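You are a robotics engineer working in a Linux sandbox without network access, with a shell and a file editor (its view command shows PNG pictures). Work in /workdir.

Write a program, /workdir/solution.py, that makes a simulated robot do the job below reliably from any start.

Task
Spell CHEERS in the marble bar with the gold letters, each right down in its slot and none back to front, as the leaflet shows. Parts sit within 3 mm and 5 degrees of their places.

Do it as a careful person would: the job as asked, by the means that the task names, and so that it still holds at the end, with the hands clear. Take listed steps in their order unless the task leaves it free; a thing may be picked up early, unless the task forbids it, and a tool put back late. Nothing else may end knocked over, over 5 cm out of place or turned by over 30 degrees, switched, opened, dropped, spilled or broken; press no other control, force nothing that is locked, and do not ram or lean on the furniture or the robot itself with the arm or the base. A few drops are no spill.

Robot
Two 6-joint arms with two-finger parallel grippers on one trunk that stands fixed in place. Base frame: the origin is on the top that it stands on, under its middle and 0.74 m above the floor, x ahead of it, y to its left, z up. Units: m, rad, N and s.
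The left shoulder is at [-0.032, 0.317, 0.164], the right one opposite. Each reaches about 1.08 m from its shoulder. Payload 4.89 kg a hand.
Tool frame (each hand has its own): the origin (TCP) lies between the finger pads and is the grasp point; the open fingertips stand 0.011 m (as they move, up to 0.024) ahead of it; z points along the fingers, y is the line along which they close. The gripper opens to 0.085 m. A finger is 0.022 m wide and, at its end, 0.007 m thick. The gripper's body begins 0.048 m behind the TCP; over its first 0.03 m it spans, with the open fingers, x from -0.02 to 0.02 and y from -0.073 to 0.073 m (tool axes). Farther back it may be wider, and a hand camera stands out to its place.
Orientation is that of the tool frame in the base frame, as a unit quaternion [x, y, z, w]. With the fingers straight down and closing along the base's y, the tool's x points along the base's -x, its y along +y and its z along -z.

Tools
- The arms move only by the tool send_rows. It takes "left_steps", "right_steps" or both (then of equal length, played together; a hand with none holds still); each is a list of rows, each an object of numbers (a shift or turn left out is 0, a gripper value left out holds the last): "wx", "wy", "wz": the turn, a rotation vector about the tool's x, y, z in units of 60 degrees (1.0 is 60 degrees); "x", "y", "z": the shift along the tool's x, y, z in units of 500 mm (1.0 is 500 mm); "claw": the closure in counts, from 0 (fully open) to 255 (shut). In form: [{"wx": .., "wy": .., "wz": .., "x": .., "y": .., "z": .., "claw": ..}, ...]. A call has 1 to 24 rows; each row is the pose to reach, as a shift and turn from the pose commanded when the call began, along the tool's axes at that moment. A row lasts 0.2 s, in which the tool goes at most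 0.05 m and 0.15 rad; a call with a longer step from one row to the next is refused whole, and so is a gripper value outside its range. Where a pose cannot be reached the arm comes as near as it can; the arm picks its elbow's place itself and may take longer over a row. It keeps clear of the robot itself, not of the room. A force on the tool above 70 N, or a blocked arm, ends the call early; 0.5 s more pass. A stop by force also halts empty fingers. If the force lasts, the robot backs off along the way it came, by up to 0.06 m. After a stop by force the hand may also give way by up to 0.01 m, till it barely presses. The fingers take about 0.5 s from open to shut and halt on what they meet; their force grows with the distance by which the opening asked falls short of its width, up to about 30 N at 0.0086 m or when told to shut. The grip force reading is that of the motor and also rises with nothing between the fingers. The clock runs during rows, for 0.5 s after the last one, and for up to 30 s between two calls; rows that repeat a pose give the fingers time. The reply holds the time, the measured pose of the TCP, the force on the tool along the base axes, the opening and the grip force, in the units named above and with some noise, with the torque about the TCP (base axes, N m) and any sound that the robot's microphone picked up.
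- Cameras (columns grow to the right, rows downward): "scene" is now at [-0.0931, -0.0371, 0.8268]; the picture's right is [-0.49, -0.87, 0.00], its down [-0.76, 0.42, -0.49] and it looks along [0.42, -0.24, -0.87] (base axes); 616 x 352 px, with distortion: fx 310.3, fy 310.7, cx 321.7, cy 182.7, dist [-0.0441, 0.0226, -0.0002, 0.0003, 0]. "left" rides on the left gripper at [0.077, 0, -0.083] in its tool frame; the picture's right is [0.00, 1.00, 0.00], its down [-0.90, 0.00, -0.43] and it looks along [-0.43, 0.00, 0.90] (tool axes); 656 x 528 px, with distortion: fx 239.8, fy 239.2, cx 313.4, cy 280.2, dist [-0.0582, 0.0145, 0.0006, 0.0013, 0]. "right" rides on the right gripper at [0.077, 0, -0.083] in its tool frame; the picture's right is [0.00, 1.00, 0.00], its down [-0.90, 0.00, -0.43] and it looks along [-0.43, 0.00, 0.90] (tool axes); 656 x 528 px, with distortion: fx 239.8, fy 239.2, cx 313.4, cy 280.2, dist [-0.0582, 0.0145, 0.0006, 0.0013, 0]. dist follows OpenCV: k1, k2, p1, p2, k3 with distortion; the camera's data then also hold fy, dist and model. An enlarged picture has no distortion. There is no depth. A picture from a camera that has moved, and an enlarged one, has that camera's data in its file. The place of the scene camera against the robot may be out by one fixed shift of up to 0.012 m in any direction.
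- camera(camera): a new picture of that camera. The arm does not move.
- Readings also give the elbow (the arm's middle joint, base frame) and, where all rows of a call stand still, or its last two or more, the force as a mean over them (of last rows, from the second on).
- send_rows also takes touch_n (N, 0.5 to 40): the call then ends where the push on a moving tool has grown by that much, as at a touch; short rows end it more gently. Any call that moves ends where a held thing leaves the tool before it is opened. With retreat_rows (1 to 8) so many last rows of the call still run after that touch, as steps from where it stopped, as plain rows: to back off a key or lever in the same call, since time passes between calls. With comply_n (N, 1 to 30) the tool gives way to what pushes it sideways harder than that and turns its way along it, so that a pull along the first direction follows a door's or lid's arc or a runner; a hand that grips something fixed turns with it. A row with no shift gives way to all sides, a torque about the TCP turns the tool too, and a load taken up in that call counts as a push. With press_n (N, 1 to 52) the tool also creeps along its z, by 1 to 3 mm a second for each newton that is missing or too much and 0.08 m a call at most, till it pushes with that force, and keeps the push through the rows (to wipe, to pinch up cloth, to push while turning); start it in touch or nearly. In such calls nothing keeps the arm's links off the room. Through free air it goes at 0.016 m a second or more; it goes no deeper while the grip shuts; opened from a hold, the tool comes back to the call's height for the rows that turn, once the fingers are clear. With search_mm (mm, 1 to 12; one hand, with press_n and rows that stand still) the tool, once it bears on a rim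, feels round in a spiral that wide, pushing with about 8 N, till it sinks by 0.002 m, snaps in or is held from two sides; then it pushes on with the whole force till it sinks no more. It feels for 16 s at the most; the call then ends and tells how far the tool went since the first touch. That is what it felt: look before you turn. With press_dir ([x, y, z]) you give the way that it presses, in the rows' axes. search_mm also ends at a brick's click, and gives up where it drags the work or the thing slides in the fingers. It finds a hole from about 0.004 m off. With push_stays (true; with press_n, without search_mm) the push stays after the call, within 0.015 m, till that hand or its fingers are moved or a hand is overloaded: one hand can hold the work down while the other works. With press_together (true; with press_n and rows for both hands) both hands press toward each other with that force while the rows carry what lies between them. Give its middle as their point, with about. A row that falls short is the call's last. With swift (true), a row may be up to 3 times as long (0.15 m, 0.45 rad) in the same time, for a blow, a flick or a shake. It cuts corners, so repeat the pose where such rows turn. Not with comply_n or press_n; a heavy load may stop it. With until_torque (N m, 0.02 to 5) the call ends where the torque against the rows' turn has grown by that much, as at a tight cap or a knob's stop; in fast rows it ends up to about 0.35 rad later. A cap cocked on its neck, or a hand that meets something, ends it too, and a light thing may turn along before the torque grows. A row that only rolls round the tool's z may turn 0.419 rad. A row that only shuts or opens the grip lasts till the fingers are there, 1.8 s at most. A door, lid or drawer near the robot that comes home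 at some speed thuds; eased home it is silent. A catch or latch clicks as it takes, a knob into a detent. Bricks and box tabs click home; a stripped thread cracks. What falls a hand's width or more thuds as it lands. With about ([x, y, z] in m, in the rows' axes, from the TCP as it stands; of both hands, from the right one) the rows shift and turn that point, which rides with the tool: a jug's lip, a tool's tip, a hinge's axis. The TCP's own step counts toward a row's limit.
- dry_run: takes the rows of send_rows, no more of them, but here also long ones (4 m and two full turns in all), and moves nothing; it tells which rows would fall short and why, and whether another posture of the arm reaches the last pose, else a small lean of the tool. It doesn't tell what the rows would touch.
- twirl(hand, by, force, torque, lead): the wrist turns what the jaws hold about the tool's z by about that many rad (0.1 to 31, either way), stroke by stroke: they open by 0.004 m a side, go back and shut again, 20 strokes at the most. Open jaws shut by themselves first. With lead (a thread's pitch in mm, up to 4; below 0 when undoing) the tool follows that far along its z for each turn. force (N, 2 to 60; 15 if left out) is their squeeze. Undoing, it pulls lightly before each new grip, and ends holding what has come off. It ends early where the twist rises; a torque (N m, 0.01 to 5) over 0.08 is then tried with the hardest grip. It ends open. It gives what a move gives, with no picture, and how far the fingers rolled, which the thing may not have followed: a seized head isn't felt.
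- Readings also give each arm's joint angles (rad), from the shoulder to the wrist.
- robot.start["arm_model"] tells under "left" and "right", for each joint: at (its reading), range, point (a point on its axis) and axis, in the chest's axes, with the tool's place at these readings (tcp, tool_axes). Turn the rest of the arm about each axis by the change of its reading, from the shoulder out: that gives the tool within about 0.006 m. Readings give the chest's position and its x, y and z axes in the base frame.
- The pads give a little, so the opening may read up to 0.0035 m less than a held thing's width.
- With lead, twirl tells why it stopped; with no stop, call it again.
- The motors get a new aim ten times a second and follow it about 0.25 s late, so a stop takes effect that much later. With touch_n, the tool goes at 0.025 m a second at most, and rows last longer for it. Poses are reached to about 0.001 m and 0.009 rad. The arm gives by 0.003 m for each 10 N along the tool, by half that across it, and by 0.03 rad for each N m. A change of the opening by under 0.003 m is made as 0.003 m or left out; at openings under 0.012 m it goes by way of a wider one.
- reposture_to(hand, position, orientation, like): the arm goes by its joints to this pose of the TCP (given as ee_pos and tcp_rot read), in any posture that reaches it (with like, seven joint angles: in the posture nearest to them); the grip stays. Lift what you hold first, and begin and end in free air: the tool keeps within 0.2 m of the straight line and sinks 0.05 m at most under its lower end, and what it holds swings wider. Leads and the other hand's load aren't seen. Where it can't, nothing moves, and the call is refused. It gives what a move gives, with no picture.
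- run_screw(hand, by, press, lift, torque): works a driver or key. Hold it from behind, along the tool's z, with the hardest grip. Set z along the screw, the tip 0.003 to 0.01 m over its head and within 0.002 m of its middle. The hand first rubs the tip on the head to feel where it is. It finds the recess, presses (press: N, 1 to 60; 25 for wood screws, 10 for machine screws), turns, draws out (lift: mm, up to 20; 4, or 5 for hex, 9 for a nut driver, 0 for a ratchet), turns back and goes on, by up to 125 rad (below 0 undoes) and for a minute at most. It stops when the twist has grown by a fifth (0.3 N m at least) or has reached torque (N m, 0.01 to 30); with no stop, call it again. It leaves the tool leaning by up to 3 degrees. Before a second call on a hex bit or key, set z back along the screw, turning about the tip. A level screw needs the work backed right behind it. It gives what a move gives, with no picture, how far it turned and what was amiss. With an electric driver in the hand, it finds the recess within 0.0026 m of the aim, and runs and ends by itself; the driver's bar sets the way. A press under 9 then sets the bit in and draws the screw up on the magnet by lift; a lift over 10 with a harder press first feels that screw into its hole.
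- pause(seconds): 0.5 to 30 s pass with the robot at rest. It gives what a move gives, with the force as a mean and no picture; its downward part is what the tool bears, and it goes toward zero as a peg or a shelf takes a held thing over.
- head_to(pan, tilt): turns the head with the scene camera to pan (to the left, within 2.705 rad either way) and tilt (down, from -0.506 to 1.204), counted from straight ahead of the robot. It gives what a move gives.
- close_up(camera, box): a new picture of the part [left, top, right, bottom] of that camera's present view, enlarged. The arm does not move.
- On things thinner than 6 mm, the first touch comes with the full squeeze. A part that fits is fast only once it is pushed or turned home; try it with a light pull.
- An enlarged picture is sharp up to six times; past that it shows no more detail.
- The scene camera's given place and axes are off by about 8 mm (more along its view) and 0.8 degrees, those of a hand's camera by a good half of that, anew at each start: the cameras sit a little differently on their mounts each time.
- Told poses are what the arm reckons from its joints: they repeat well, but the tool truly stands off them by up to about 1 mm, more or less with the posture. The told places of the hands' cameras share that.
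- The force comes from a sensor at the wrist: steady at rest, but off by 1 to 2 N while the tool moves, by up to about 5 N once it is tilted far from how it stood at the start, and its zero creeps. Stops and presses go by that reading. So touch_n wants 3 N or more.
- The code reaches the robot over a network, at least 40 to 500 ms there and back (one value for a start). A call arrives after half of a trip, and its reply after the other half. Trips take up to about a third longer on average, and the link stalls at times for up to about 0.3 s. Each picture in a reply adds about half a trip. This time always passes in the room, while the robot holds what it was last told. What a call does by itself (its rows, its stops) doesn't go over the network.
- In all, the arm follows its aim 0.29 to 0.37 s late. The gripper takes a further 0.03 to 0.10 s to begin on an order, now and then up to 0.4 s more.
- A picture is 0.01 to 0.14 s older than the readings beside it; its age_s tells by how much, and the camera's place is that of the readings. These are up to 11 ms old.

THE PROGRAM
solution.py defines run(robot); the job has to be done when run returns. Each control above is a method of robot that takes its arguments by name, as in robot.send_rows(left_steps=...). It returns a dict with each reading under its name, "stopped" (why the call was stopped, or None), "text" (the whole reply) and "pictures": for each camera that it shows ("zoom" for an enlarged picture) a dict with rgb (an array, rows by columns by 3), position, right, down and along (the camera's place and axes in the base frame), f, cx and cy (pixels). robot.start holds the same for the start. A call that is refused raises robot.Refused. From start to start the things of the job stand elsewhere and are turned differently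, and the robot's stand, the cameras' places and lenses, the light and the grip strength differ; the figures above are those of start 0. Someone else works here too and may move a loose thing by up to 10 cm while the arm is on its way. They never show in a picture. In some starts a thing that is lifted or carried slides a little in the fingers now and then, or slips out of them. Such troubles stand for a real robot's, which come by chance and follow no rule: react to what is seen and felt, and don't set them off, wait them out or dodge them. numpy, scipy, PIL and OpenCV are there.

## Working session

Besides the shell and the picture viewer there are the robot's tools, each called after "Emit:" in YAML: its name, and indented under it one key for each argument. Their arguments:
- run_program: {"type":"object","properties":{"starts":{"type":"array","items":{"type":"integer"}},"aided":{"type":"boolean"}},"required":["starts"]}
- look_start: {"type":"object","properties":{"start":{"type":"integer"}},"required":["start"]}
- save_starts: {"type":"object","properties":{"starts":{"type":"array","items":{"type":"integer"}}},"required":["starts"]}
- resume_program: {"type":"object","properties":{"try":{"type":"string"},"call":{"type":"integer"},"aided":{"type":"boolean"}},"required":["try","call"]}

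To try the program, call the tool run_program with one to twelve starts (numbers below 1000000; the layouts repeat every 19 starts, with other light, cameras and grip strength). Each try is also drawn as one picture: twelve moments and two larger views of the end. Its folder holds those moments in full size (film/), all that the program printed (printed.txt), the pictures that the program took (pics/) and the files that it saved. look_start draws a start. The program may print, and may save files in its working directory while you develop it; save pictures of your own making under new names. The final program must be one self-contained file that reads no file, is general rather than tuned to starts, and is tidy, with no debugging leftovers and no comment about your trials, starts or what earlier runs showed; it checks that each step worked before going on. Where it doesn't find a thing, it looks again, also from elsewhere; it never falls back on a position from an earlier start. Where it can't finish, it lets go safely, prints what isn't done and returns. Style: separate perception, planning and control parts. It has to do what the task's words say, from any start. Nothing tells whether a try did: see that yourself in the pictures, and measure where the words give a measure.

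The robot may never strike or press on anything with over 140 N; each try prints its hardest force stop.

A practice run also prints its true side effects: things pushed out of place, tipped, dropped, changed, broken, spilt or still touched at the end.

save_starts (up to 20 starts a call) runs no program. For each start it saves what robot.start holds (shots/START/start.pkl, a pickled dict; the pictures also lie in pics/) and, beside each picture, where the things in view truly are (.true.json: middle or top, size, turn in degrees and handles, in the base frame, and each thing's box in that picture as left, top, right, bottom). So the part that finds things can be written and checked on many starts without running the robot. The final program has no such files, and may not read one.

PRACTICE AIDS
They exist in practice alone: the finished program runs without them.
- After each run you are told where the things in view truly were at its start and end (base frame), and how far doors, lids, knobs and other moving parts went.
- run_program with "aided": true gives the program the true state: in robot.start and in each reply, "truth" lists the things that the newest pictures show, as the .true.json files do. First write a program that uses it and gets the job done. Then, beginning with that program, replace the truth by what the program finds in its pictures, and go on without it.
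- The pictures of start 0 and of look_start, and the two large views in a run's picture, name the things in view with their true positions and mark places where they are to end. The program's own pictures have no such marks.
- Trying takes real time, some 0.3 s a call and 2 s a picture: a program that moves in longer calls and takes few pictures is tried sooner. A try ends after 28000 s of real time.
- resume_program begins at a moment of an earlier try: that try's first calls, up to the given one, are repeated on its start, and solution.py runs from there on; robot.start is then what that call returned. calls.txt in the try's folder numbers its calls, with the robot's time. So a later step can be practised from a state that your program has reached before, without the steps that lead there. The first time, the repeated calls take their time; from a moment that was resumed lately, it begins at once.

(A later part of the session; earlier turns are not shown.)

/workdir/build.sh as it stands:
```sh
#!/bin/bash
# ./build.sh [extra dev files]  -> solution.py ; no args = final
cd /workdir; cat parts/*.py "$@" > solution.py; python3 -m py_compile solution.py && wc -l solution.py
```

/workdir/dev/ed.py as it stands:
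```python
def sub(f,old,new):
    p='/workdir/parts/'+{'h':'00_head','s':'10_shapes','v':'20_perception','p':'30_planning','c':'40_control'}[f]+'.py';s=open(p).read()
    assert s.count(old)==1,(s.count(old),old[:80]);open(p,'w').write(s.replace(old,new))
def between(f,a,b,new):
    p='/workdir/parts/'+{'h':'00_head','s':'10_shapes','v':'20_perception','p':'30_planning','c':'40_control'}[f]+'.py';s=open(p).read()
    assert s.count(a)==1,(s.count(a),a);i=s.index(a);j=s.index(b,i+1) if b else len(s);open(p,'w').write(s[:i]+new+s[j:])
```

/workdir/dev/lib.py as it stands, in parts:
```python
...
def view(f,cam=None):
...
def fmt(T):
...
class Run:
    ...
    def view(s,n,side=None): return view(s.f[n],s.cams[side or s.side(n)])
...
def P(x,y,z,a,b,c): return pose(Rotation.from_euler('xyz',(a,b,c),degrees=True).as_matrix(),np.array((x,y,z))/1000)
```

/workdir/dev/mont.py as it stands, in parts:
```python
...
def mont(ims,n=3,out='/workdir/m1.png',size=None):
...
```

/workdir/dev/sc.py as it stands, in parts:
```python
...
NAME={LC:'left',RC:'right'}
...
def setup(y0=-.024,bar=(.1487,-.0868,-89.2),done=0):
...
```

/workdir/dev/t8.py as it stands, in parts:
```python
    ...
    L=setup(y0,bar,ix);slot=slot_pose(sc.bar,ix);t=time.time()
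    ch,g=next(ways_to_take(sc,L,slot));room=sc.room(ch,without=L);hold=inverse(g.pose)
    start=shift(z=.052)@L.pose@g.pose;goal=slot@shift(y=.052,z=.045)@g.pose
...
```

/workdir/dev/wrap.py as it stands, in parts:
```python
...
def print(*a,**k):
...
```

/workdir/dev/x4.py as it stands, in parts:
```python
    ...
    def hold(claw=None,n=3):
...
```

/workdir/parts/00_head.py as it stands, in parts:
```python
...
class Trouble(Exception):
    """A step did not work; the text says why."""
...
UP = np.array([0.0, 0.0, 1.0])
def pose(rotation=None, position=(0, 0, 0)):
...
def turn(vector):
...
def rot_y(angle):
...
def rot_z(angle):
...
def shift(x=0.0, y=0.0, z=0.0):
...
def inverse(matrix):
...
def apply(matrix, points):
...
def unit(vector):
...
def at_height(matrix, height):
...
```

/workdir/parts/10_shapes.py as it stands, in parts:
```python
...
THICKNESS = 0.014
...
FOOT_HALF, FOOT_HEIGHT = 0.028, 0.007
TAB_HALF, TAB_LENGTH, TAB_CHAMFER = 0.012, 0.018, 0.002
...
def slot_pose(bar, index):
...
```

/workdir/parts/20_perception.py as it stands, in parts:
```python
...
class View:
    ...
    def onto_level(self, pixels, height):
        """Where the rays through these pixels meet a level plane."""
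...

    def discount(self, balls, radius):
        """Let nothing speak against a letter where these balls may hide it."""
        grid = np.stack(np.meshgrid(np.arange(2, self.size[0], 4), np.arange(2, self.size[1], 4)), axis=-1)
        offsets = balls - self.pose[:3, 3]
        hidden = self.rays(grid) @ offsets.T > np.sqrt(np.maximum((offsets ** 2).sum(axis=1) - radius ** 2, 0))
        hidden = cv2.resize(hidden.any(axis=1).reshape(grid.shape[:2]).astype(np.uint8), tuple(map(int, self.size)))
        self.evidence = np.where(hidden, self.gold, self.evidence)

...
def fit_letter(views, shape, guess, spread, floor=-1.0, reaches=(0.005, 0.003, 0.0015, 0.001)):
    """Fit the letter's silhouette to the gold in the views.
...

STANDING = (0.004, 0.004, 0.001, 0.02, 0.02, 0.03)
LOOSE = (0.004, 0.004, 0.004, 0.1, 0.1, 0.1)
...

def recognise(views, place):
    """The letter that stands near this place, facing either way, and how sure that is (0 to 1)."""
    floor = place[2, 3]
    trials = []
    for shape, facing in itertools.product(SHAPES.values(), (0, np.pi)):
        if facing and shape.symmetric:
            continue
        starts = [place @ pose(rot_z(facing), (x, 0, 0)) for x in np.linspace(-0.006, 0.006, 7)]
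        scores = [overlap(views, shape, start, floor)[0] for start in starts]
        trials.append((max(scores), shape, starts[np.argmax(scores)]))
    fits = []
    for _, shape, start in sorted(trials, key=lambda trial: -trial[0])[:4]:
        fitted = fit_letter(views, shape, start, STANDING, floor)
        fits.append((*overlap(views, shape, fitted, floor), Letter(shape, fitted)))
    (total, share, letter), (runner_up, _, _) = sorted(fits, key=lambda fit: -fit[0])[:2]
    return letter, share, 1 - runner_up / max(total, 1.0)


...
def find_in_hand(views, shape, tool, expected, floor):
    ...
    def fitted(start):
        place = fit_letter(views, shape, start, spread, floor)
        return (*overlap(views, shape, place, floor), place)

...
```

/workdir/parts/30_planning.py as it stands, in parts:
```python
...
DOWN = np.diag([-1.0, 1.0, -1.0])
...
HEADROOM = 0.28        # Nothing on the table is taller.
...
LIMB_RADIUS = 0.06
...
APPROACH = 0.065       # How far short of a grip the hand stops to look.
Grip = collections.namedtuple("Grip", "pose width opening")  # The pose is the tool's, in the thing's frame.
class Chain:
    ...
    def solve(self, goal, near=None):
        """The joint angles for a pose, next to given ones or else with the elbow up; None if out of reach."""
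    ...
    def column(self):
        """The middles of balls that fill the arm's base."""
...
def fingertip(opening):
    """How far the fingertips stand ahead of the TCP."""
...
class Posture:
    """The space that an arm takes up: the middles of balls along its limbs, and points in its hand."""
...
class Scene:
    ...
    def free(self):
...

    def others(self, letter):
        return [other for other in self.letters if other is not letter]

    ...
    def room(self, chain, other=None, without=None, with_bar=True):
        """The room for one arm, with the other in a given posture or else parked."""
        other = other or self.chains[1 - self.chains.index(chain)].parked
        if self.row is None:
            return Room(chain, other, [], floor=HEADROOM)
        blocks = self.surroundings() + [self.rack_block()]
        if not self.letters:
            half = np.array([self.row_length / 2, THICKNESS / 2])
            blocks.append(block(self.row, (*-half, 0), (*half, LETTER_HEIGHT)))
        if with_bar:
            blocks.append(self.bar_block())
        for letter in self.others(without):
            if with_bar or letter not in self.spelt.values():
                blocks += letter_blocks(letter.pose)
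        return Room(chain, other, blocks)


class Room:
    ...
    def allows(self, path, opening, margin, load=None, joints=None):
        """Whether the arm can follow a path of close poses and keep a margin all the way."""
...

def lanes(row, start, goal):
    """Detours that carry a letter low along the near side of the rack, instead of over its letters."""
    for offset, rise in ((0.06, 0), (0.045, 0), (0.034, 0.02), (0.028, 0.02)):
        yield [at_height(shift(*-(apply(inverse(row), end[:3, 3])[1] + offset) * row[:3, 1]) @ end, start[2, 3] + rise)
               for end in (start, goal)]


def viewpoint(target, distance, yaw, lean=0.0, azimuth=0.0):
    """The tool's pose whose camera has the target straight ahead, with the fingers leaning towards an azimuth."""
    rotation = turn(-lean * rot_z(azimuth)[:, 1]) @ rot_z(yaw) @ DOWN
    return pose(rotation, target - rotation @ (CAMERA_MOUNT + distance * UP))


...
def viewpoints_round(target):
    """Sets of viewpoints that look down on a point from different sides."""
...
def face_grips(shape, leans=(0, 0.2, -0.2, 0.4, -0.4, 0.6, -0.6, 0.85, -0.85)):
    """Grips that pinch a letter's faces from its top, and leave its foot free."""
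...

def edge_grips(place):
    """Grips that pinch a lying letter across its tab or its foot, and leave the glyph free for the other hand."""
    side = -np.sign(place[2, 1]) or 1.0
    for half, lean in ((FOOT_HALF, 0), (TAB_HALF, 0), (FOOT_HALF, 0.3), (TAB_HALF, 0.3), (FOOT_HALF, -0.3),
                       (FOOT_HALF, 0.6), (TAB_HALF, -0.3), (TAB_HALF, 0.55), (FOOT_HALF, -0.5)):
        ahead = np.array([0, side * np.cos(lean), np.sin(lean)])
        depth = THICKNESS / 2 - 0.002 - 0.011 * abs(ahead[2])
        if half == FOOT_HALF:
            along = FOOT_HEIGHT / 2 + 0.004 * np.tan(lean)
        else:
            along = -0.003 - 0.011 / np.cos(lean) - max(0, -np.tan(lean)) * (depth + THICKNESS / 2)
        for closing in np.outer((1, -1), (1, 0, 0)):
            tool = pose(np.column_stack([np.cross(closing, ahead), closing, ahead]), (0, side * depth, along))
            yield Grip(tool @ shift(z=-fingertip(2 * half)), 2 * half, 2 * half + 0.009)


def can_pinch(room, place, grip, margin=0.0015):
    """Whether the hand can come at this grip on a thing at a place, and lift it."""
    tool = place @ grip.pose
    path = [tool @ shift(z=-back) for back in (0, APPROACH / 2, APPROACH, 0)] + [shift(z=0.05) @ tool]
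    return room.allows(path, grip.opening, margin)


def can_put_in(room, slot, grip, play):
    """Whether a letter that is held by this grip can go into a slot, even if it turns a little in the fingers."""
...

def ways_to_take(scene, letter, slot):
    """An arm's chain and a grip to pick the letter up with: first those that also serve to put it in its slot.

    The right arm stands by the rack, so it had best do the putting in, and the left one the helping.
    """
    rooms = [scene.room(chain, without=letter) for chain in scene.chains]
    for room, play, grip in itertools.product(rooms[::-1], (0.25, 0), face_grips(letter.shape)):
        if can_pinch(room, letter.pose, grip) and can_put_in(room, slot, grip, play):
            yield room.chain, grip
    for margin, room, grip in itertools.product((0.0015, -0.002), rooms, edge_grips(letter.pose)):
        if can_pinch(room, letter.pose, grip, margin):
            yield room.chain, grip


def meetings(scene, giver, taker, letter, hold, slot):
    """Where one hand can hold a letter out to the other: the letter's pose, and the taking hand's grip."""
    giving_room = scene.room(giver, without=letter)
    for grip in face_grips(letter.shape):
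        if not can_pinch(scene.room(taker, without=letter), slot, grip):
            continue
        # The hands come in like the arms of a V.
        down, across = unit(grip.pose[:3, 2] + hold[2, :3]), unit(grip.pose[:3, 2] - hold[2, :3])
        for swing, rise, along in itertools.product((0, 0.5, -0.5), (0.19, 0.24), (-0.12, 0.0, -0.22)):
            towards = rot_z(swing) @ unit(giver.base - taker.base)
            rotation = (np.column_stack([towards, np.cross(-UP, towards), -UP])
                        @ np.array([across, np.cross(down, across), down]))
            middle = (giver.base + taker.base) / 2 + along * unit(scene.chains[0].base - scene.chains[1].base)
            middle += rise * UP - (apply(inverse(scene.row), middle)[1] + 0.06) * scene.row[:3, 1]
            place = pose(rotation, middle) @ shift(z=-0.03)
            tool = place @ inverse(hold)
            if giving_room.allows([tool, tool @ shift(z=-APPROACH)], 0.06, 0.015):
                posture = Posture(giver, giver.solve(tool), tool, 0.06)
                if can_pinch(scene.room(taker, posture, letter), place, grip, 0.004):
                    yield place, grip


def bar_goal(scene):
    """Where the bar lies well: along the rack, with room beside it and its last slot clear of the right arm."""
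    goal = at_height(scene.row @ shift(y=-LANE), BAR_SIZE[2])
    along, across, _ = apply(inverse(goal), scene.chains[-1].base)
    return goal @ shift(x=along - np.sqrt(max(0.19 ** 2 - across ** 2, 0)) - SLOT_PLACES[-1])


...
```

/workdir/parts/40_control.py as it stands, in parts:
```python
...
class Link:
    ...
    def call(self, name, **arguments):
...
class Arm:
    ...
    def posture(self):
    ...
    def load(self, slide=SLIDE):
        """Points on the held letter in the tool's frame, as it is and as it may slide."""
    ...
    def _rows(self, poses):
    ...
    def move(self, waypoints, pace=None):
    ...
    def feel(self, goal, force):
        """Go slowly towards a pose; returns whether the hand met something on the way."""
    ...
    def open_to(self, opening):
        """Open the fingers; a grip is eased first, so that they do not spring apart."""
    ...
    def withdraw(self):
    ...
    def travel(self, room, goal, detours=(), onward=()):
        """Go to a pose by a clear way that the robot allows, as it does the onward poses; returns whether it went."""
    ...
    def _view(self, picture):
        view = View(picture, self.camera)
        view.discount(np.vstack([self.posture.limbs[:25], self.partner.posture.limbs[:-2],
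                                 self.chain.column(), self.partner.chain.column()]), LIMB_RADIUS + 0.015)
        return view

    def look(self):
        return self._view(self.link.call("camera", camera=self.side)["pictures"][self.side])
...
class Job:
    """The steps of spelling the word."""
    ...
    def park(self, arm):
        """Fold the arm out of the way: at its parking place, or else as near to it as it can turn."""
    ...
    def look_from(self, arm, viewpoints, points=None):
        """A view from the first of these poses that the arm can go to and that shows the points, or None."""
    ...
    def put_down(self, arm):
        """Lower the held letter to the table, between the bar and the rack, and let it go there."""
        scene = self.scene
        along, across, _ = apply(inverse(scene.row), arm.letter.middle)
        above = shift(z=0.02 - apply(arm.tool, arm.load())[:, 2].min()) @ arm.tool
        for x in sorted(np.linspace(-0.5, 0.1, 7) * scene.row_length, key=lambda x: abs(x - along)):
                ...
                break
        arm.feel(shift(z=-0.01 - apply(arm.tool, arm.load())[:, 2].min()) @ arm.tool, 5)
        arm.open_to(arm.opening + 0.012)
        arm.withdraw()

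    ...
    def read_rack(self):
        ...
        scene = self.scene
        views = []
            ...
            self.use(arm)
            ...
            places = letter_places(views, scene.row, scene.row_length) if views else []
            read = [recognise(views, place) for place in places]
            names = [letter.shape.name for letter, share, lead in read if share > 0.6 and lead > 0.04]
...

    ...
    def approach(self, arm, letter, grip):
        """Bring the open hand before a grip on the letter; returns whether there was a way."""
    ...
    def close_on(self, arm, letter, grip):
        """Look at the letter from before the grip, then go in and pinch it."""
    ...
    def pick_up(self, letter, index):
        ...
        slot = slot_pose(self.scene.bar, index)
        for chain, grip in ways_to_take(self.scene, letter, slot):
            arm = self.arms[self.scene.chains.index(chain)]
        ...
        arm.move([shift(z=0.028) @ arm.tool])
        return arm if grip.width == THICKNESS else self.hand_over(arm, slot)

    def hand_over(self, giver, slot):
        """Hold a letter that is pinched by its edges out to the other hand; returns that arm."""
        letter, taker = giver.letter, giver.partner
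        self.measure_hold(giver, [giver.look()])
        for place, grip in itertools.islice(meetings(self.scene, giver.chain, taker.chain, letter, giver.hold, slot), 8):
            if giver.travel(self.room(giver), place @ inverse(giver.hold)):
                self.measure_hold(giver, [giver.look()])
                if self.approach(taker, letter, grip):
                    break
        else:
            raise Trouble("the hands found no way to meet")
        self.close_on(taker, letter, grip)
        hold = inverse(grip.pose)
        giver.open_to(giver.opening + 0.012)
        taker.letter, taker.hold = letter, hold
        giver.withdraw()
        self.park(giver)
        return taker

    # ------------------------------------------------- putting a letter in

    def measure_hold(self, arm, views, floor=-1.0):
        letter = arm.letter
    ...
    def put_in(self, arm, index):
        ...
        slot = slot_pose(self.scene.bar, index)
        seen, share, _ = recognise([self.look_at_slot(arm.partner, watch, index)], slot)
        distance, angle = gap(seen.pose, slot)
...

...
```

View /workdir/m1.png

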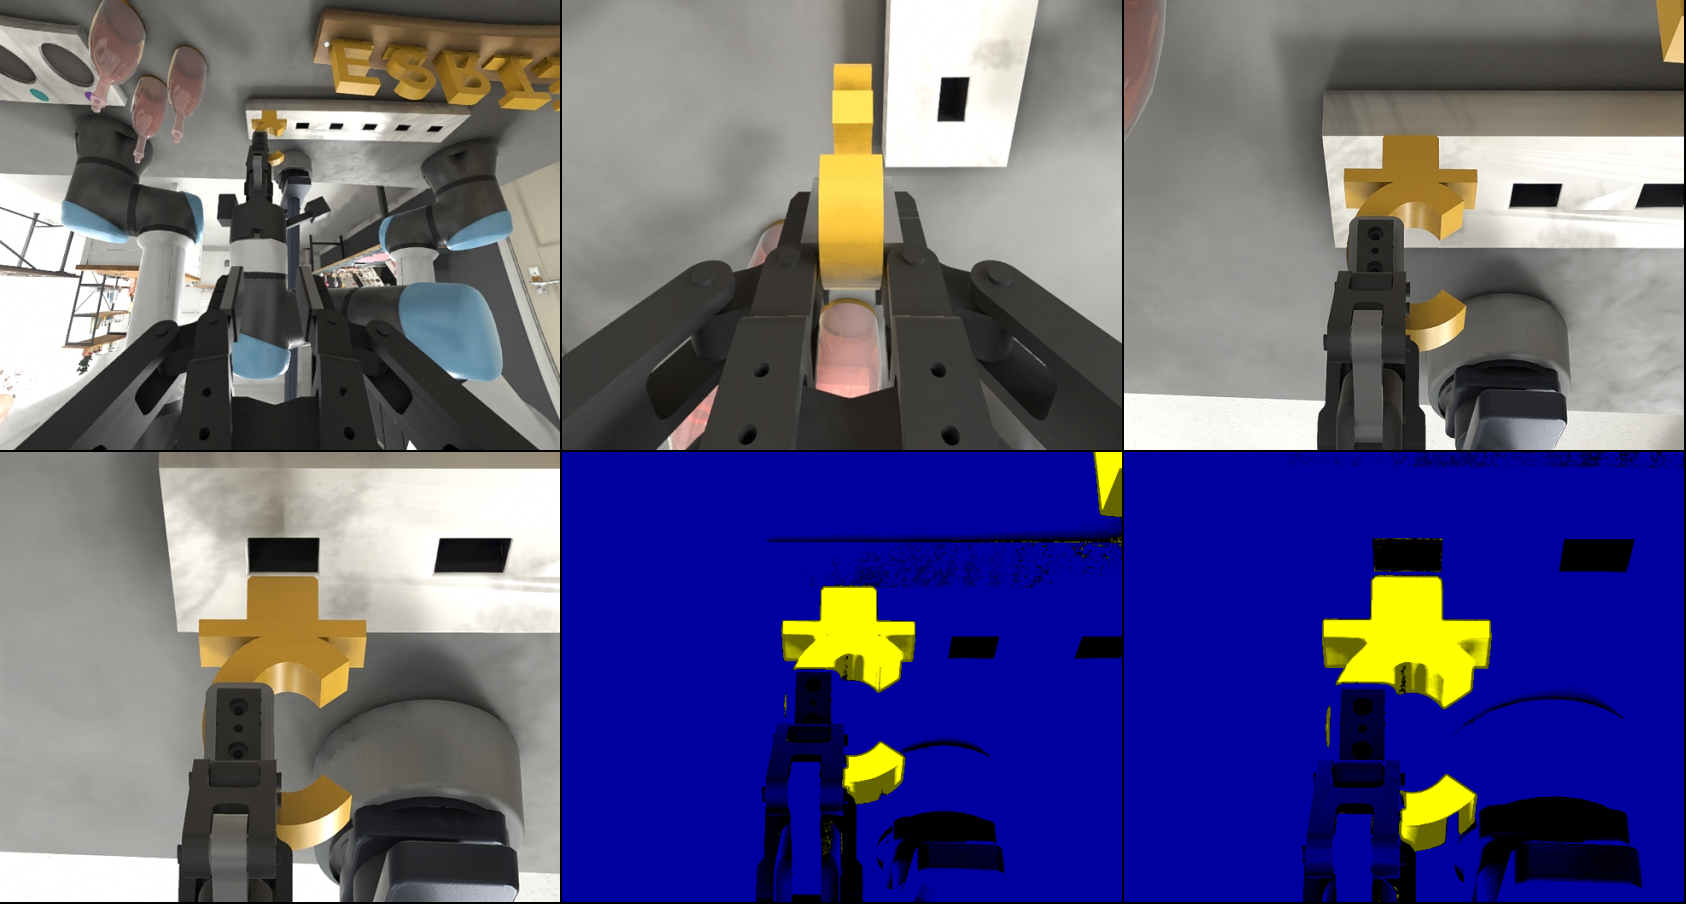

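```bash
cd /workdir && grep -n "" runs/016_start6/log.txt | cut -c1-210 | sed -n 79,125p;  grep -h "fall short" runs/016_start*/log.txt | cut -c1-220 | sed 's/^ *//' | head -20
```

```text
79:PRINT #189 Trouble: no hand can get at the letter C.
80:set_letter #64-189 [J 0] -> None 
81:back_off #189-189 [J] -> None 
82:    approach #191-195 [J right H(292.5 -558.7 22.2 | -0.1 0.1 -90.4) G14(-12.0 0.0 56.0 | 180.0 0.0 -0.0)] -> True 
83:      feel #199-200 [right (289.9 -543.7 78.4 | -179.9 0.1 -90.2) 6] -> False (289.8 -543.8 77.8 | 179.9 -0.1 -90.0) F [-0.9  0.8 -0.2]
84:    close_on #195-204  -> None H(290.0 -555.6 22.4 | 0.1 0.1 -90.2) mid [ 0.2899 -0.5556  0.0529] TRUE h [0.29, -0.556, 0.055] {'yaw': -90.0, 'tilt': 0}
85:  pick_up #189-206 [J H(289.9 -556.4 73.4 | 0.1 0.1 -90.2) 1] -> right 
86:         carry #207 290,-544,130 290,-544,200 273,-430,200 256,-316,200 239,-202,200 222,-88,200 205,26,200 205,26,130
87:      track_bar #210-210 [J V210 1] -> True (159.1 -89.4 28.0 | 0.0 0.0 -86.2)TRUE m [0.161, -0.089, 0.014] {'yaw': -86.0, 'tilt': 0}
88:      find_in_hand #216-216  -> [(13.5 1.1 54.8 | 179.9 0.2 0.1) 0.8529] 
89:    bring #206-216  -> V214 H(205.1 12.1 74.9 | -0.4 0.1 -86.1) mid [0.2054 0.012  0.1054] TRUE h [0.207, 0.013, 0.105] {'yaw': -86.0, 'tilt': 0}(356.9 22.9 347.8 | -179.9 49.1 4.1)
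90:      feel #217-218 [right (152.7 22.7 115.8 | -179.9 0.2 -86.2) 6] -> False (152.8 23.3 116.3 | -179.9 0.1 -86.0) F [-0.4  0.  -0.7]
91:      find_in_hand #219-219  -> [(13.2 0.9 55.2 | 179.9 0.1 0.1) 0.7467] 
92:    line_up #216-219  -> True H(152.8 10.2 61.1 | 0.0 -0.1 -86.1) mid [0.1528 0.0102 0.0916] TRUE h [0.154, 0.011, 0.092] {'yaw': -86.0, 'tilt': 0}[0.803  0.4859 0.    ]
93:           @223 send_rows {'touch_n': 5} ["stopped in row 7 (right hand): the force on the tool changed by as much as was asked; the commanded pose now lies on the row's line, as far along as t", 'F [-0.1, 0
94:      feel #222-223 [right (152.6 22.5 79.2 | -179.9 0.1 -86.2) 5] -> True (153.1 22.9 83.2 | -179.9 0.1 -86.0) F [-0.1  0.6  0.7]
95:      find_in_hand #224-224  -> [(13.4 0.9 54.7 | 179.9 0.2 0.0) 0.6709] 
96:    lower #219-224  -> True H(153.2 9.6 28.4 | 0.0 -0.1 -86.1) mid [0.1532 0.0096 0.0589] TRUE h [0.154, 0.01, 0.059] {'yaw': -86.0, 'tilt': 0}[0.803  0.4859 0.    ]
97:    recognise #227-227  -> [H(155.8 9.8 31.0 | -0.5 -0.1 -85.7) 0.9512 0.4745] 
98:    !! put_in #227 Trouble('the letter H does not sit well')
99:PRINT #227 Trouble: the letter H does not sit well.
100:  back_off #227-227 [J] -> None 
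101:    find_bar #245-245  -> None 
102:    gold_lumps #245-245  -> [[0.1531 0.0105 0.0582]] 
103:    find_loose #245-245  -> [(153.0 9.4 28.5 | 0.1 0.0 93.7) 0.9494] 
104:  find #227-245  -> None H(153.0 9.4 28.5 | 0.1 0.0 93.7) mid [0.153  0.0094 0.059 ] TRUE h [0.154, 0.01, 0.059] {'yaw': -86.0, 'tilt': 0}
105:    approach #245-248 [J right H(153.0 9.4 28.5 | 0.1 0.0 93.7) G14(-12.0 0.0 56.0 | 180.0 0.0 -0.0)] -> True 
106:      feel #251-252 [right (153.8 -2.1 84.4 | -180.0 0.1 93.7) 6] -> False (153.8 -2.3 84.1 | 179.9 0.5 93.7) F [-0.6  0.6 -0.9]
107:    close_on #248-256  -> None H(153.0 9.7 28.4 | 0.0 0.1 93.7) mid [0.153  0.0098 0.0589] TRUE h [0.154, 0.01, 0.059] {'yaw': -86.0, 'tilt': 0}
108:  pick_up #245-258 [J H(152.9 9.1 80.5 | 0.1 0.3 93.7) 1] -> right 
109:         carry #259 154,-2,137 154,-2,137 159,1,137 165,4,137 170,7,137 176,10,137 181,13,137 187,15,137 193,18,137 198,21,137 204,24,137 204,24,129
110:      track_bar #262-262 [J V262 1] -> True (159.1 -89.5 28.0 | 0.0 0.0 -86.2)TRUE m [0.161, -0.089, 0.014] {'yaw': -86.0, 'tilt': 0}
111:      find_in_hand #268-268  -> [(12.1 1.1 56.5 | 179.9 -0.1 -0.0) 0.8411] 
112:    bring #258-268  -> V266 H(203.0 11.2 73.6 | -0.6 -0.2 -86.5) mid [0.2033 0.0114 0.1041] TRUE h [0.205, 0.012, 0.104] {'yaw': 94.0, 'tilt': 1}(355.0 23.0 347.7 | 179.8 48.7 3.7)
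113:      feel #269-270 [right (152.8 21.5 117.5 | -179.9 -0.1 -86.3) 6] -> False (153.1 21.3 116.7 | -179.8 -0.2 -86.4) F [ 0.2  0.5 -0.9]
114:      find_in_hand #271-271  -> [(12.0 1.0 56.6 | 179.9 -0.2 -0.0) 0.7643] 
115:    line_up #268-271  -> True H(153.0 9.1 60.1 | 0.0 -0.0 -86.4) mid [0.153  0.0092 0.0906] TRUE h [0.154, 0.01, 0.091] {'yaw': 94.0, 'tilt': 0}[0.9934 0.057  0.    ]
116:           @275 send_rows {'touch_n': 5} ["stopped in row 7 (right hand): the force on the tool changed by as much as was asked; the commanded pose now lies on the row's line, as far along as t", 'F [0.0, 0
117:      feel #274-275 [right (152.7 21.4 80.6 | -179.9 -0.2 -86.3) 5] -> True (153.0 21.6 84.5 | 180.0 -0.2 -86.4) F [0.  0.1 1. ]
118:      find_in_hand #276-276  -> [(12.1 0.9 56.6 | 179.9 -0.2 -0.0) 0.7078] 
119:    lower #271-276  -> True H(152.9 9.3 28.0 | -0.1 0.0 -86.3) mid [0.153  0.0093 0.0585] TRUE h [0.154, 0.01, 0.059] {'yaw': 94.0, 'tilt': 0}[0.9934 0.057  0.    ]
120:    recognise #279-279  -> [H(156.3 9.6 31.3 | -0.6 -0.1 -86.2) 0.9476 0.4532] 
121:    !! put_in #279 Trouble('the letter H does not sit well')
122:PRINT #279 Trouble: the letter H does not sit well.
123:  back_off #279-279 [J] -> None 
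124:    find_bar #297-297  -> None 
125:    gold_lumps #297-297  -> [[0.153  0.0104 0.0579]] 
@95 dry_run {} ["right hand would fall short: row 2, 3, 4, 5, 6, 7 (row 2: the arm would meet the robot's body; short by 0.112 m and 0.0 rad; another posture of the ar"]
@96 dry_run {} ["right hand would fall short: row 2, 3, 4, 5, 6, 7 (row 2: the arm would meet the robot's body; short by 0.096 m and 0.0 rad; another posture of the ar"]
@80 dry_run {} ["right hand would fall short: row 2, 3, 4, 5, 6, 7 (row 2: the arm would meet the robot's body; short by 0.112 m and 0.017 rad; another posture of the "]
@81 dry_run {} ["right hand would fall short: row 2, 3, 4, 5, 6, 7 (row 2: the arm would meet the robot's body; short by 0.094 m and 0.017 rad; another posture of the "]
```

```bash
cd /workdir && cat > dev/e1.py <<'E'
exec(open('/workdir/dev/ed.py').read())
sub('v','''    def discount(self, balls, radius):
        """Let nothing speak against a letter where these balls may hide it."""''','''    def discount(self, balls, radius):
        """Let nothing speak against a letter where balls round these points may hide it."""''')
sub('c','''                                 self.chain.column(), self.partner.chain.column()]), LIMB_RADIUS + 0.015)
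''','''                                 self.chain.column(), self.partner.chain.column()]), LIMB_RADIUS + 0.015)
        hands = np.vstack([self.posture.hand, self.partner.posture.hand])
        view.discount(hands[np.linalg.norm(hands - view.pose[:3, 3], axis=1) > 0.065], 0.007)
''')
sub('v','STANDING = (0.004, 0.004, 0.001, 0.02, 0.02, 0.03)','''STANDING = (0.004, 0.004, 0.0001, 0.005, 0.005, 0.03)
SEATED = (0.002, 0.00005, 0.004, 0.001, 0.05, 0.001)''')
sub('v','def recognise(views, place):','def recognise(views, place, spread):')
sub('v','fit_letter(views, shape, start, STANDING, floor)','fit_letter(views, shape, start, spread, floor)')
sub('c','recognise(views, place) for','recognise(views, place, STANDING) for')
sub('c','watch, index)], slot)','watch, index)], slot, SEATED)')
sub('c','''arm.feel(shift(z=-0.01 - apply(arm.tool, arm.load())[:, 2].min()) @ arm.tool, 5)''','''arm.feel(shift(z=-0.005 - apply(arm.tool, arm.load(0))[:, 2].min()) @ arm.tool, 4)''')
between('p','def lanes(','def viewpoint(','''def lanes(row, start, goal):
    """Detours that carry a letter low along the near side of the rack, instead of over its letters."""
    for offset, rise, lean in ((0.06, 0, 0), (0.045, 0, 0), (0.04, 0.005, 0.3), (0.03, 0.02, 0.3), (0.03, 0.02, 0.5)):
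        yield [pose(turn(-lean * row[:3, 0]) @ end[:3, :3],
                    apply(row, (apply(inverse(row), end[:3, 3])[0], -offset, start[2, 3] + rise - row[2, 3])))
               for end in (start, goal)]


''')
between('p','def edge_grips(','def can_pinch(','''def foot_grips(place):
    """Grips that pinch the faces of a letter's foot and tab from above, and leave the glyph free."""
    down = np.arctan2(place[2, 0], place[2, 2])
    for lean, back, yaw in itertools.product(down + np.array([0, 0.3, -0.3, 0.6, -0.6]), (0.008, 0.016), (np.pi, 0)):
        if np.cos(lean) < 0.6:
            yield Grip(pose(rot_y(lean) @ rot_z(yaw) @ DOWN, (0, 0, -0.002)) @ shift(z=-back), THICKNESS, 0.028)


def edge_grips(place):
    """Grips that pinch a lying letter across its tab or its foot, and leave the glyph free."""
    side = -np.sign(place[2, 1]) or 1.0
    for half, lean in ((FOOT_HALF, 0), (TAB_HALF, 0), (FOOT_HALF, 0.3), (TAB_HALF, 0.3), (FOOT_HALF, -0.3),
                       (FOOT_HALF, 0.6), (TAB_HALF, -0.3), (TAB_HALF, 0.55), (FOOT_HALF, -0.5)):
        ahead = np.array([0, side * np.cos(lean), np.sin(lean)])
        depth = THICKNESS / 2 - 0.002 - 0.011 * abs(ahead[2])
        if half == FOOT_HALF:
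            along = FOOT_HEIGHT / 2 + 0.004 * np.tan(lean)
        else:
            along = -0.003 - 0.011 / np.cos(lean) - max(0, -np.tan(lean)) * (depth + THICKNESS / 2)
        for closing in np.outer((1, -1), (1, 0, 0)):
            tool = pose(np.column_stack([np.cross(closing, ahead), closing, ahead]), (0, side * depth, along))
            yield Grip(tool @ shift(z=-fingertip(2 * half)), 2 * half, 2 * half + 0.009)


''')
E
python3 dev/e1.py; python3 dev/t8.py | grep -v watch; grep -h "^ *find #" runs/016_start*/log.txt | cut -c1-200 | awk '{k=$5 $6; if(k!=p)print; p=k}' | cut -c18- | uniq -w 12
```

```text
C right (-12.0 0.0 56.0 | 180.0 0.0 -0.0) 250,-468,137 250,91,137 0.1s
H right (-12.0 0.0 56.0 | 180.0 0.0 -0.0) 250,-544,137 250,25,137 0.1s
E right (0.0 0.0 56.0 | 180.0 0.0 -0.0) 230,-24,132 230,-53,132 0.0s
E right (0.0 0.0 56.0 | 180.0 0.0 -0.0) 245,-328,132 245,-119,132 0.1s
R right (0.0 0.0 56.0 | 180.0 -11.5 -0.0) 230,-176,132 230,-185,132 0.1s
S right (0.0 0.0 56.0 | 180.0 -22.9 -0.0) 230,-100,132 230,-251,132 0.2s
C right (-12.0 0.0 56.0 | 180.0 22.9 0.0) 260,-518,152 260,91,152 0.2s
H right (-12.0 0.0 56.0 | 180.0 0.0 -0.0) 250,-594,137 250,25,137 0.1s
E right (0.0 0.0 56.0 | 180.0 0.0 -0.0) 230,-74,132 230,-53,132 0.0s
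E right (0.0 0.0 56.0 | 180.0 0.0 -0.0) 250,-378,137 250,-119,137 0.1s
R right (0.0 0.0 56.0 | 180.0 -11.5 -0.0) 230,-226,132 230,-185,132 0.1s
S right (0.0 0.0 56.0 | 180.0 -22.9 -0.0) 230,-150,132 230,-251,132 0.1s
-> None C(223.2 45.5 29.0 | 170.1 -86.4 101.3) mid [0.2225 0.0759 0.0271] TRUE c [0.223, 0.075, 0.027] {'yaw': 91.0, 'tilt': 93}
-> None H(144.8 13.2 28.1 | -0.0 0.2 90.8) mid [0.1448 0.0133 0.0586] TRUE h [0.145, 0.013, 0.059] {'yaw': -89.0, 'tilt': 0}
-> None E(224.0 -51.0 18.0 | -0.0 0.0 -89.0) mid [ 0.2241 -0.051   0.0485] TRUE e [0.224, -0.051, 0.049] {'yaw': -89.0, 'tilt': 0}
-> None E(238.8 -8.4 20.5 | -91.1 -29.5 -18.3) mid [0.2486 0.0204 0.02  ] TRUE e [0.249, 0.02, 0.02] {'yaw': -18.0, 'tilt': 91}
-> None R(224.5 -165.2 18.4 | -0.1 -0.1 -88.9) mid [ 0.2246 -0.1651  0.0489] TRUE r [0.224, -0.166, 0.049] {'yaw': -89.0, 'tilt': 0}
 -> None R(224.5 -167.9 18.2 | -0.2 -0.1 -88.5) mid [ 0.2246 -0.1678  0.0487] TRUE r [0.224, -0.168, 0.049] {'yaw': -89.0, 'tilt': 0}
  -> None R(223.6 -121.9 28.8 | 170.2 -88.0 100.3) mid [ 0.2233 -0.0915  0.0278] TRUE r [0.223, -0.092, 0.027] {'yaw': 91.0, 'tilt': 92}
  -> None S(227.4 -280.8 17.8 | -0.3 0.0 -87.4) mid [ 0.2276 -0.2808  0.0483] TRUE s [0.228, -0.282, 0.048] {'yaw': -87.0, 'tilt': 0}
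> None C(223.9 46.1 28.8 | 178.1 -86.5 95.7) mid [0.2219 0.0765 0.0269] TRUE c [0.222, 0.077, 0.027] {'yaw': 94.0, 'tilt': 93}
-> None C(223.8 46.1 29.0 | 178.4 -86.7 95.3) mid [0.2218 0.0765 0.0273] TRUE c [0.222, 0.077, 0.027] {'yaw': 94.0, 'tilt': 93}
-> None H(153.0 9.4 28.5 | 0.1 0.0 93.7) mid [0.153  0.0094 0.059 ] TRUE h [0.154, 0.01, 0.059] {'yaw': -86.0, 'tilt': 0}
-> None E(223.3 -29.0 22.5 | 0.2 -52.8 -88.6) mid [ 0.2226 -0.0047  0.0409] TRUE e [0.224, -0.004, 0.041] {'yaw': -88.0, 'tilt': 53}
-> None R(219.6 -131.8 28.4 | -170.8 -88.5 82.3) mid [ 0.2188 -0.1013  0.0276] TRUE r [0.22, -0.101, 0.027] {'yaw': 92.0, 'tilt': 92}
-> None S(227.3 -289.7 28.3 | -177.1 83.9 97.7) mid [ 0.2298 -0.3199  0.0251] TRUE s [0.231, -0.319, 0.025] {'yaw': 95.0, 'tilt': 96}
```

```bash
cd /workdir && python3 -c "import mujoco" 2>&1 | tail -1; cat > dev/e1.py <<'E'
exec(open('/workdir/dev/ed.py').read())
between('p','def ways_to_take(','def bar_goal(','''def ways_to_take(scene, letter, slot):
    """An arm's chain, a grip to pick the letter up with, and whether that grip also serves to put it in its slot.

    The right arm stands by the rack, so it had best do the putting in, and the left one the helping.
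    """
    rooms = [scene.room(chain, without=letter) for chain in scene.chains]
    for room, play, grip in itertools.product(rooms[::-1], (0.25, 0), face_grips(letter.shape)):
        if can_pinch(room, letter.pose, grip) and can_put_in(room, slot, grip, play):
            yield room.chain, grip, True
    grips = [*foot_grips(letter.pose), *edge_grips(letter.pose)]
    for margin, room, grip in itertools.product((0.0015, -0.002), rooms, grips):
        if can_pinch(room, letter.pose, grip, margin):
            if next(meetings(scene, room.chain, letter, inverse(grip.pose), slot), None) is not None:
                yield room.chain, grip, False


def taking_grips(scene, taker, letter, slot):
    """The grips with which an arm can put the letter in its slot, those with some play first."""
    room = scene.room(taker, without=letter)
    grips = [grip for grip in face_grips(letter.shape) if can_put_in(room, slot, grip, 0)]
    return sorted(grips, key=lambda grip: not can_put_in(room, slot, grip, 0.25))


def meetings(scene, giver, letter, hold, slot):
    """Poses of the letter at which one hand can hold it out to the other."""
    taker = scene.partner(giver)
    giving_room = scene.room(giver, without=letter)
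    for grip in taking_grips(scene, taker, letter, slot):
        # The hands come in like the arms of a V.
        down, across = unit(grip.pose[:3, 2] + hold[2, :3]), unit(grip.pose[:3, 2] - hold[2, :3])
        for swing, rise, along in itertools.product((0, 0.5, -0.5), (0.19, 0.24), (-0.12, 0.0, -0.22)):
            towards = rot_z(swing) @ unit(giver.base - taker.base)
            rotation = (np.column_stack([towards, np.cross(-UP, towards), -UP])
                        @ np.array([across, np.cross(down, across), down]))
            middle = (giver.base + taker.base) / 2 + along * unit(scene.chains[0].base - scene.chains[1].base)
            middle += rise * UP - (apply(inverse(scene.row), middle)[1] + 0.06) * scene.row[:3, 1]
            place = pose(rotation, middle) @ shift(z=-0.03)
            tool = place @ inverse(hold)
            if giving_room.allows([tool, tool @ shift(z=-APPROACH)], 0.06, 0.015):
                posture = Posture(giver, giver.solve(tool), tool, 0.04)
                if can_pinch(scene.room(taker, posture, letter), place, grip, 0.004):
                    yield place


''')
sub('p','''    def others(self, letter):''','''    def partner(self, chain):
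        return self.chains[1 - self.chains.index(chain)]

    def others(self, letter):''')
sub('p','other = other or self.chains[1 - self.chains.index(chain)].parked','other = other or self.partner(chain).parked')
sub('c','for chain, grip in ways_to_take(','for chain, grip, direct in ways_to_take(')
sub('c','return arm if grip.width == THICKNESS else self.hand_over(arm, slot)','return arm if direct else self.hand_over(arm, slot)')
between('c','    def hand_over(','    # ------------------------------------------------- putting','''    def hand_over(self, giver, slot):
        """Hold the letter out to the other hand, which takes it by the top; returns that arm."""
        scene, letter, taker = self.scene, giver.letter, giver.partner
        for _ in range(3):
            self.park(taker)
            places = itertools.islice(meetings(scene, giver.chain, letter, giver.hold, slot), 8)
            if not any(giver.travel(self.room(giver), place @ inverse(giver.hold)) for place in places):
                continue
            sides = (self.look_from(taker, side, letter.middle[None]) for side in viewpoints_round(letter.middle))
            self.measure_hold(giver, [*itertools.islice(filter(None, sides), 3), giver.look()])
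            room = scene.room(taker.chain, giver.posture, letter)
            for grip in taking_grips(scene, taker.chain, letter, slot):
                if can_pinch(room, letter.pose, grip) and self.approach(taker, letter, grip):
                    self.close_on(taker, letter, grip)
                    giver.open_to(giver.opening + 0.012)
                    taker.letter, taker.hold = letter, inverse(grip.pose)
                    giver.withdraw()
                    self.park(giver)
                    return taker
        raise Trouble("the hands found no way to meet")

''')
E
python3 dev/e1.py; sed -i 's/ch,g=next(ways/ch,g,_=next(ways/' dev/t8.py
cat > dev/t11.py <<'E'
exec(open('/workdir/dev/sc.py').read())
B=(.1607,-.089,-86.1)
for ix,p in ((0,P(223.9,46.1,28.8,178.1,-86.5,95.7)),(2,P(223.3,-29.0,22.5,0.2,-52.8,-88.6)),(4,P(219.6,-131.8,28.4,-170.8,-88.5,82.3)),(5,P(227.3,-289.7,28.3,-177.1,83.9,97.7)),(2,P(238.8,-8.4,20.5,-91.1,-29.5,-18.3)),(2,P(224,-51,18,0,0,-89)),(5,P(227.4,-280.8,17.8,0,0,-87.4))):
    L=setup(-.024,B,ix);L.pose=p;slot=slot_pose(sc.bar,ix);t=time.time()
    w=next(ways_to_take(sc,L,slot),None)
    print(ix,fmt(p),w and (NAME[w[0]],fmt(w[1].pose),w[1].width,w[2],'tool',fmt(p@w[1].pose)),'%.1fs'%(time.time()-t))
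    if w and not w[2]:
        m=next(meetings(sc,w[0],L,inverse(w[1].pose),slot));print('    meet',fmt(m),fmt(m@w[1].pose))
E
python3 dev/t11.py
```

```text
0 (223.9 46.1 28.8 | 178.1 -86.5 95.7) ('left', '(8.0 0.0 -2.5 | 0.0 86.5 -180.0)', 0.014, False, 'tool', '(224.0 44.1 36.9 | -179.9 -0.0 -86.2)') 0.5s
    meet (230.0 -98.2 169.4 | 0.0 -46.7 90.0) (230.0 -91.0 173.6 | 180.0 46.7 90.0)
2 (223.3 -29.0 22.5 | 0.2 -52.8 -88.6) ('left', '(7.5 0.0 0.7 | 180.0 70.0 -0.0)', 0.014, False, 'tool', '(223.4 -33.0 28.9 | -179.9 17.2 -88.4)') 0.5s
    meet (230.0 -102.9 165.4 | 0.0 -35.0 90.0) (230.0 -97.2 170.3 | 180.0 35.0 90.0)
4 (219.6 -131.8 28.4 | -170.8 -88.5 82.3) None 0.4s
5 (227.3 -289.7 28.3 | -177.1 83.9 97.7) None 0.5s
2 (238.8 -8.4 20.5 | -91.1 -29.5 -18.3) None 0.4s
2 (224.0 -51.0 18.0 | 0.0 0.0 -89.0) ('right', '(0.0 0.0 56.0 | 180.0 0.0 -0.0)', 0.014, True, 'tool', '(224.0 -51.0 74.0 | 180.0 0.0 -89.0)') 0.0s
5 (227.4 -280.8 17.8 | 0.0 0.0 -87.4) ('right', '(0.0 0.0 56.0 | 180.0 -22.9 -0.0)', 0.014, True, 'tool', '(227.4 -280.8 73.8 | -180.0 -22.9 -87.4)') 0.1s
```

```bash
cd /workdir && python3 - <<'E'
exec(open('/workdir/dev/lib.py').read())
ims=[]
for s in (0,1,2,3,4,5,7,8,9,10,11,12):
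    ims.append(cv2.imread('shots/%d/pics/000_left.png'%s))
    st=pickle.load(open('shots/%d/start.pkl'%s,'rb'));print(s,st['pictures']['scene']['position'],st.get('head pan, tilt'),st['chest position'])
mont(ims,4,size=(410,330))
E
```

```text
0 [-0.0931 -0.0371  0.8268] [-0.508, 1.063] [-0.0001, 0.0001, 0.1638]
1 [0.0539 0.2379 0.7773] None [-0.0, -0.0, 0.1641]
2 [-0.0948 -0.0486  0.8314] [-0.642, 1.005] [-0.0001, 0.0001, 0.164]
3 [-0.5045 -0.0034  1.1378] None [-0.0, -0.0, 0.164]
4 [0.1166 0.4137 0.3593] None [-0.0001, -0.0001, 0.1639]
5 [-0.105  -0.0439  0.8216] [-0.674, 1.133] [0.0001, -0.0001, 0.1641]
7 [-0.1039 -0.0575  0.8304] [-0.798, 1.018] [-0.0001, -0.0001, 0.1639]
8 [-0.0954 -0.0345  0.8241] [-0.49, 1.101] [0.0001, 0.0, 0.1642]
9 [-0.1043 -0.0519  0.8265] [-0.75, 1.068] [0.0002, -0.0002, 0.164]
10 [-0.1137 -0.0585  0.8252] [-0.901, 1.086] [0.0002, 0.0001, 0.164]
11 [-0.1023 -0.0461  0.8246] [-0.674, 1.093] [-0.0, -0.0, 0.1639]
12 [-0.0955 -0.0381  0.8254] [-0.532, 1.082] [-0.0001, -0.0001, 0.164]
```

View /workdir/m1.png

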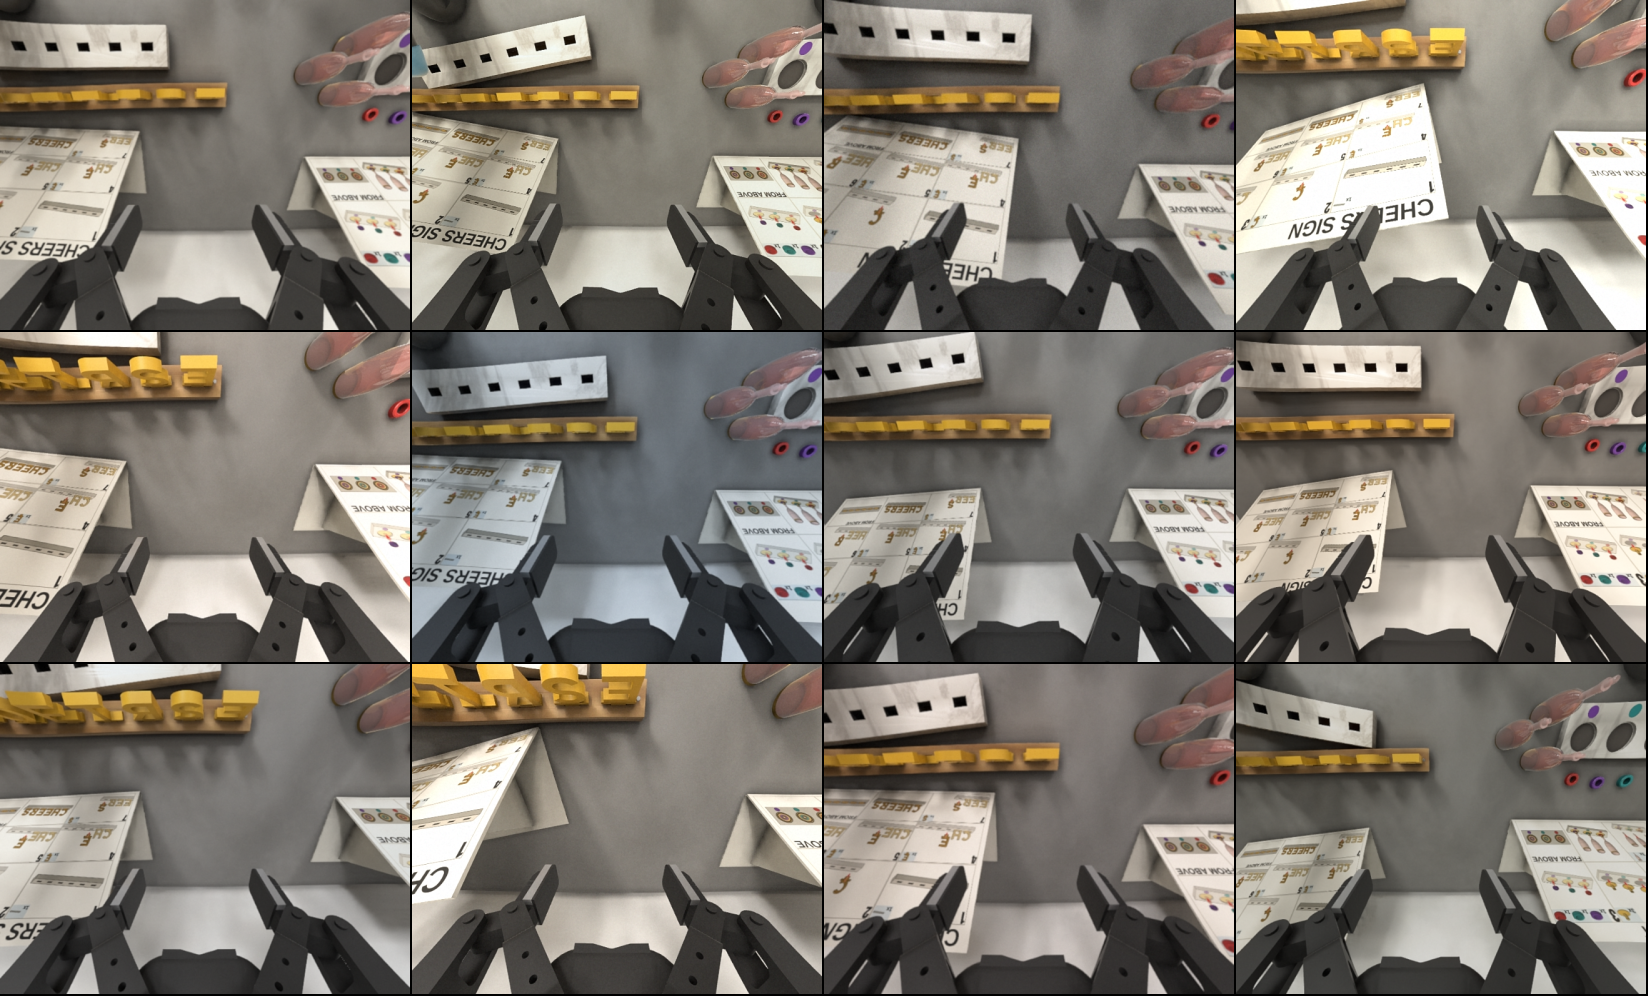

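```bash
cd /workdir && cat > dev/x7.py <<'E'

def run(robot):
    j=Job(robot);L,R=j.arms
    for hand in j.arms: hand.move([at_height(hand.tool, max(hand.tool[2, 3], HEADROOM + 0.05))])
    j.park(L)
    print(R.travel(j.room(R),pose(rot_z(np.pi/2)@DOWN,(.25,-.05,.33))))
    def ok(A,ps):
        t=A.link.call('dry_run',**{A.side+'_steps':A._rows(ps)})['text']
        if 'fall short' not in t: return '.'
        return 'B' if 'body' in t else 'x'
    for yaw in (np.pi/2,-np.pi/2):
      print(R.travel(j.room(R),pose(rot_z(yaw)@DOWN,(.25,-.05,.33))))
      for x in (.09,.105,.12,.135):
        s=''
        for y in (.11,.07,.03,-.01,-.05,-.09,-.13):
            T=pose(rot_z(yaw)@DOWN,(x,y,.084))
            s+=ok(R,[at_height(T,.17)@shift(),T])
        print('%.1f'%yaw,x,s)
E
./build.sh dev/x7.py; python3 - <<'E'
exec(open('/workdir/dev/lib.py').read())
r=Run('016_start6');v=r.view(94,'left')
print(v.onto_level(np.array([[315,570-452],[520,570-452],[420,505-452]])*656/560+[0,0],0))
k=656/560
print(v.onto_level(np.array([[316,330],[522,330],[418,248]])*k,0.0))
E
```

```text
1674 solution.py
[[ 0.1142  0.0599  0.    ]
 [ 0.1198 -0.0194  0.    ]
 [ 0.1461  0.0249  0.    ]]
[[-0.0183  0.046   0.    ]
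 [-0.0111 -0.0574  0.    ]
 [ 0.0446  0.0062  0.    ]]
```

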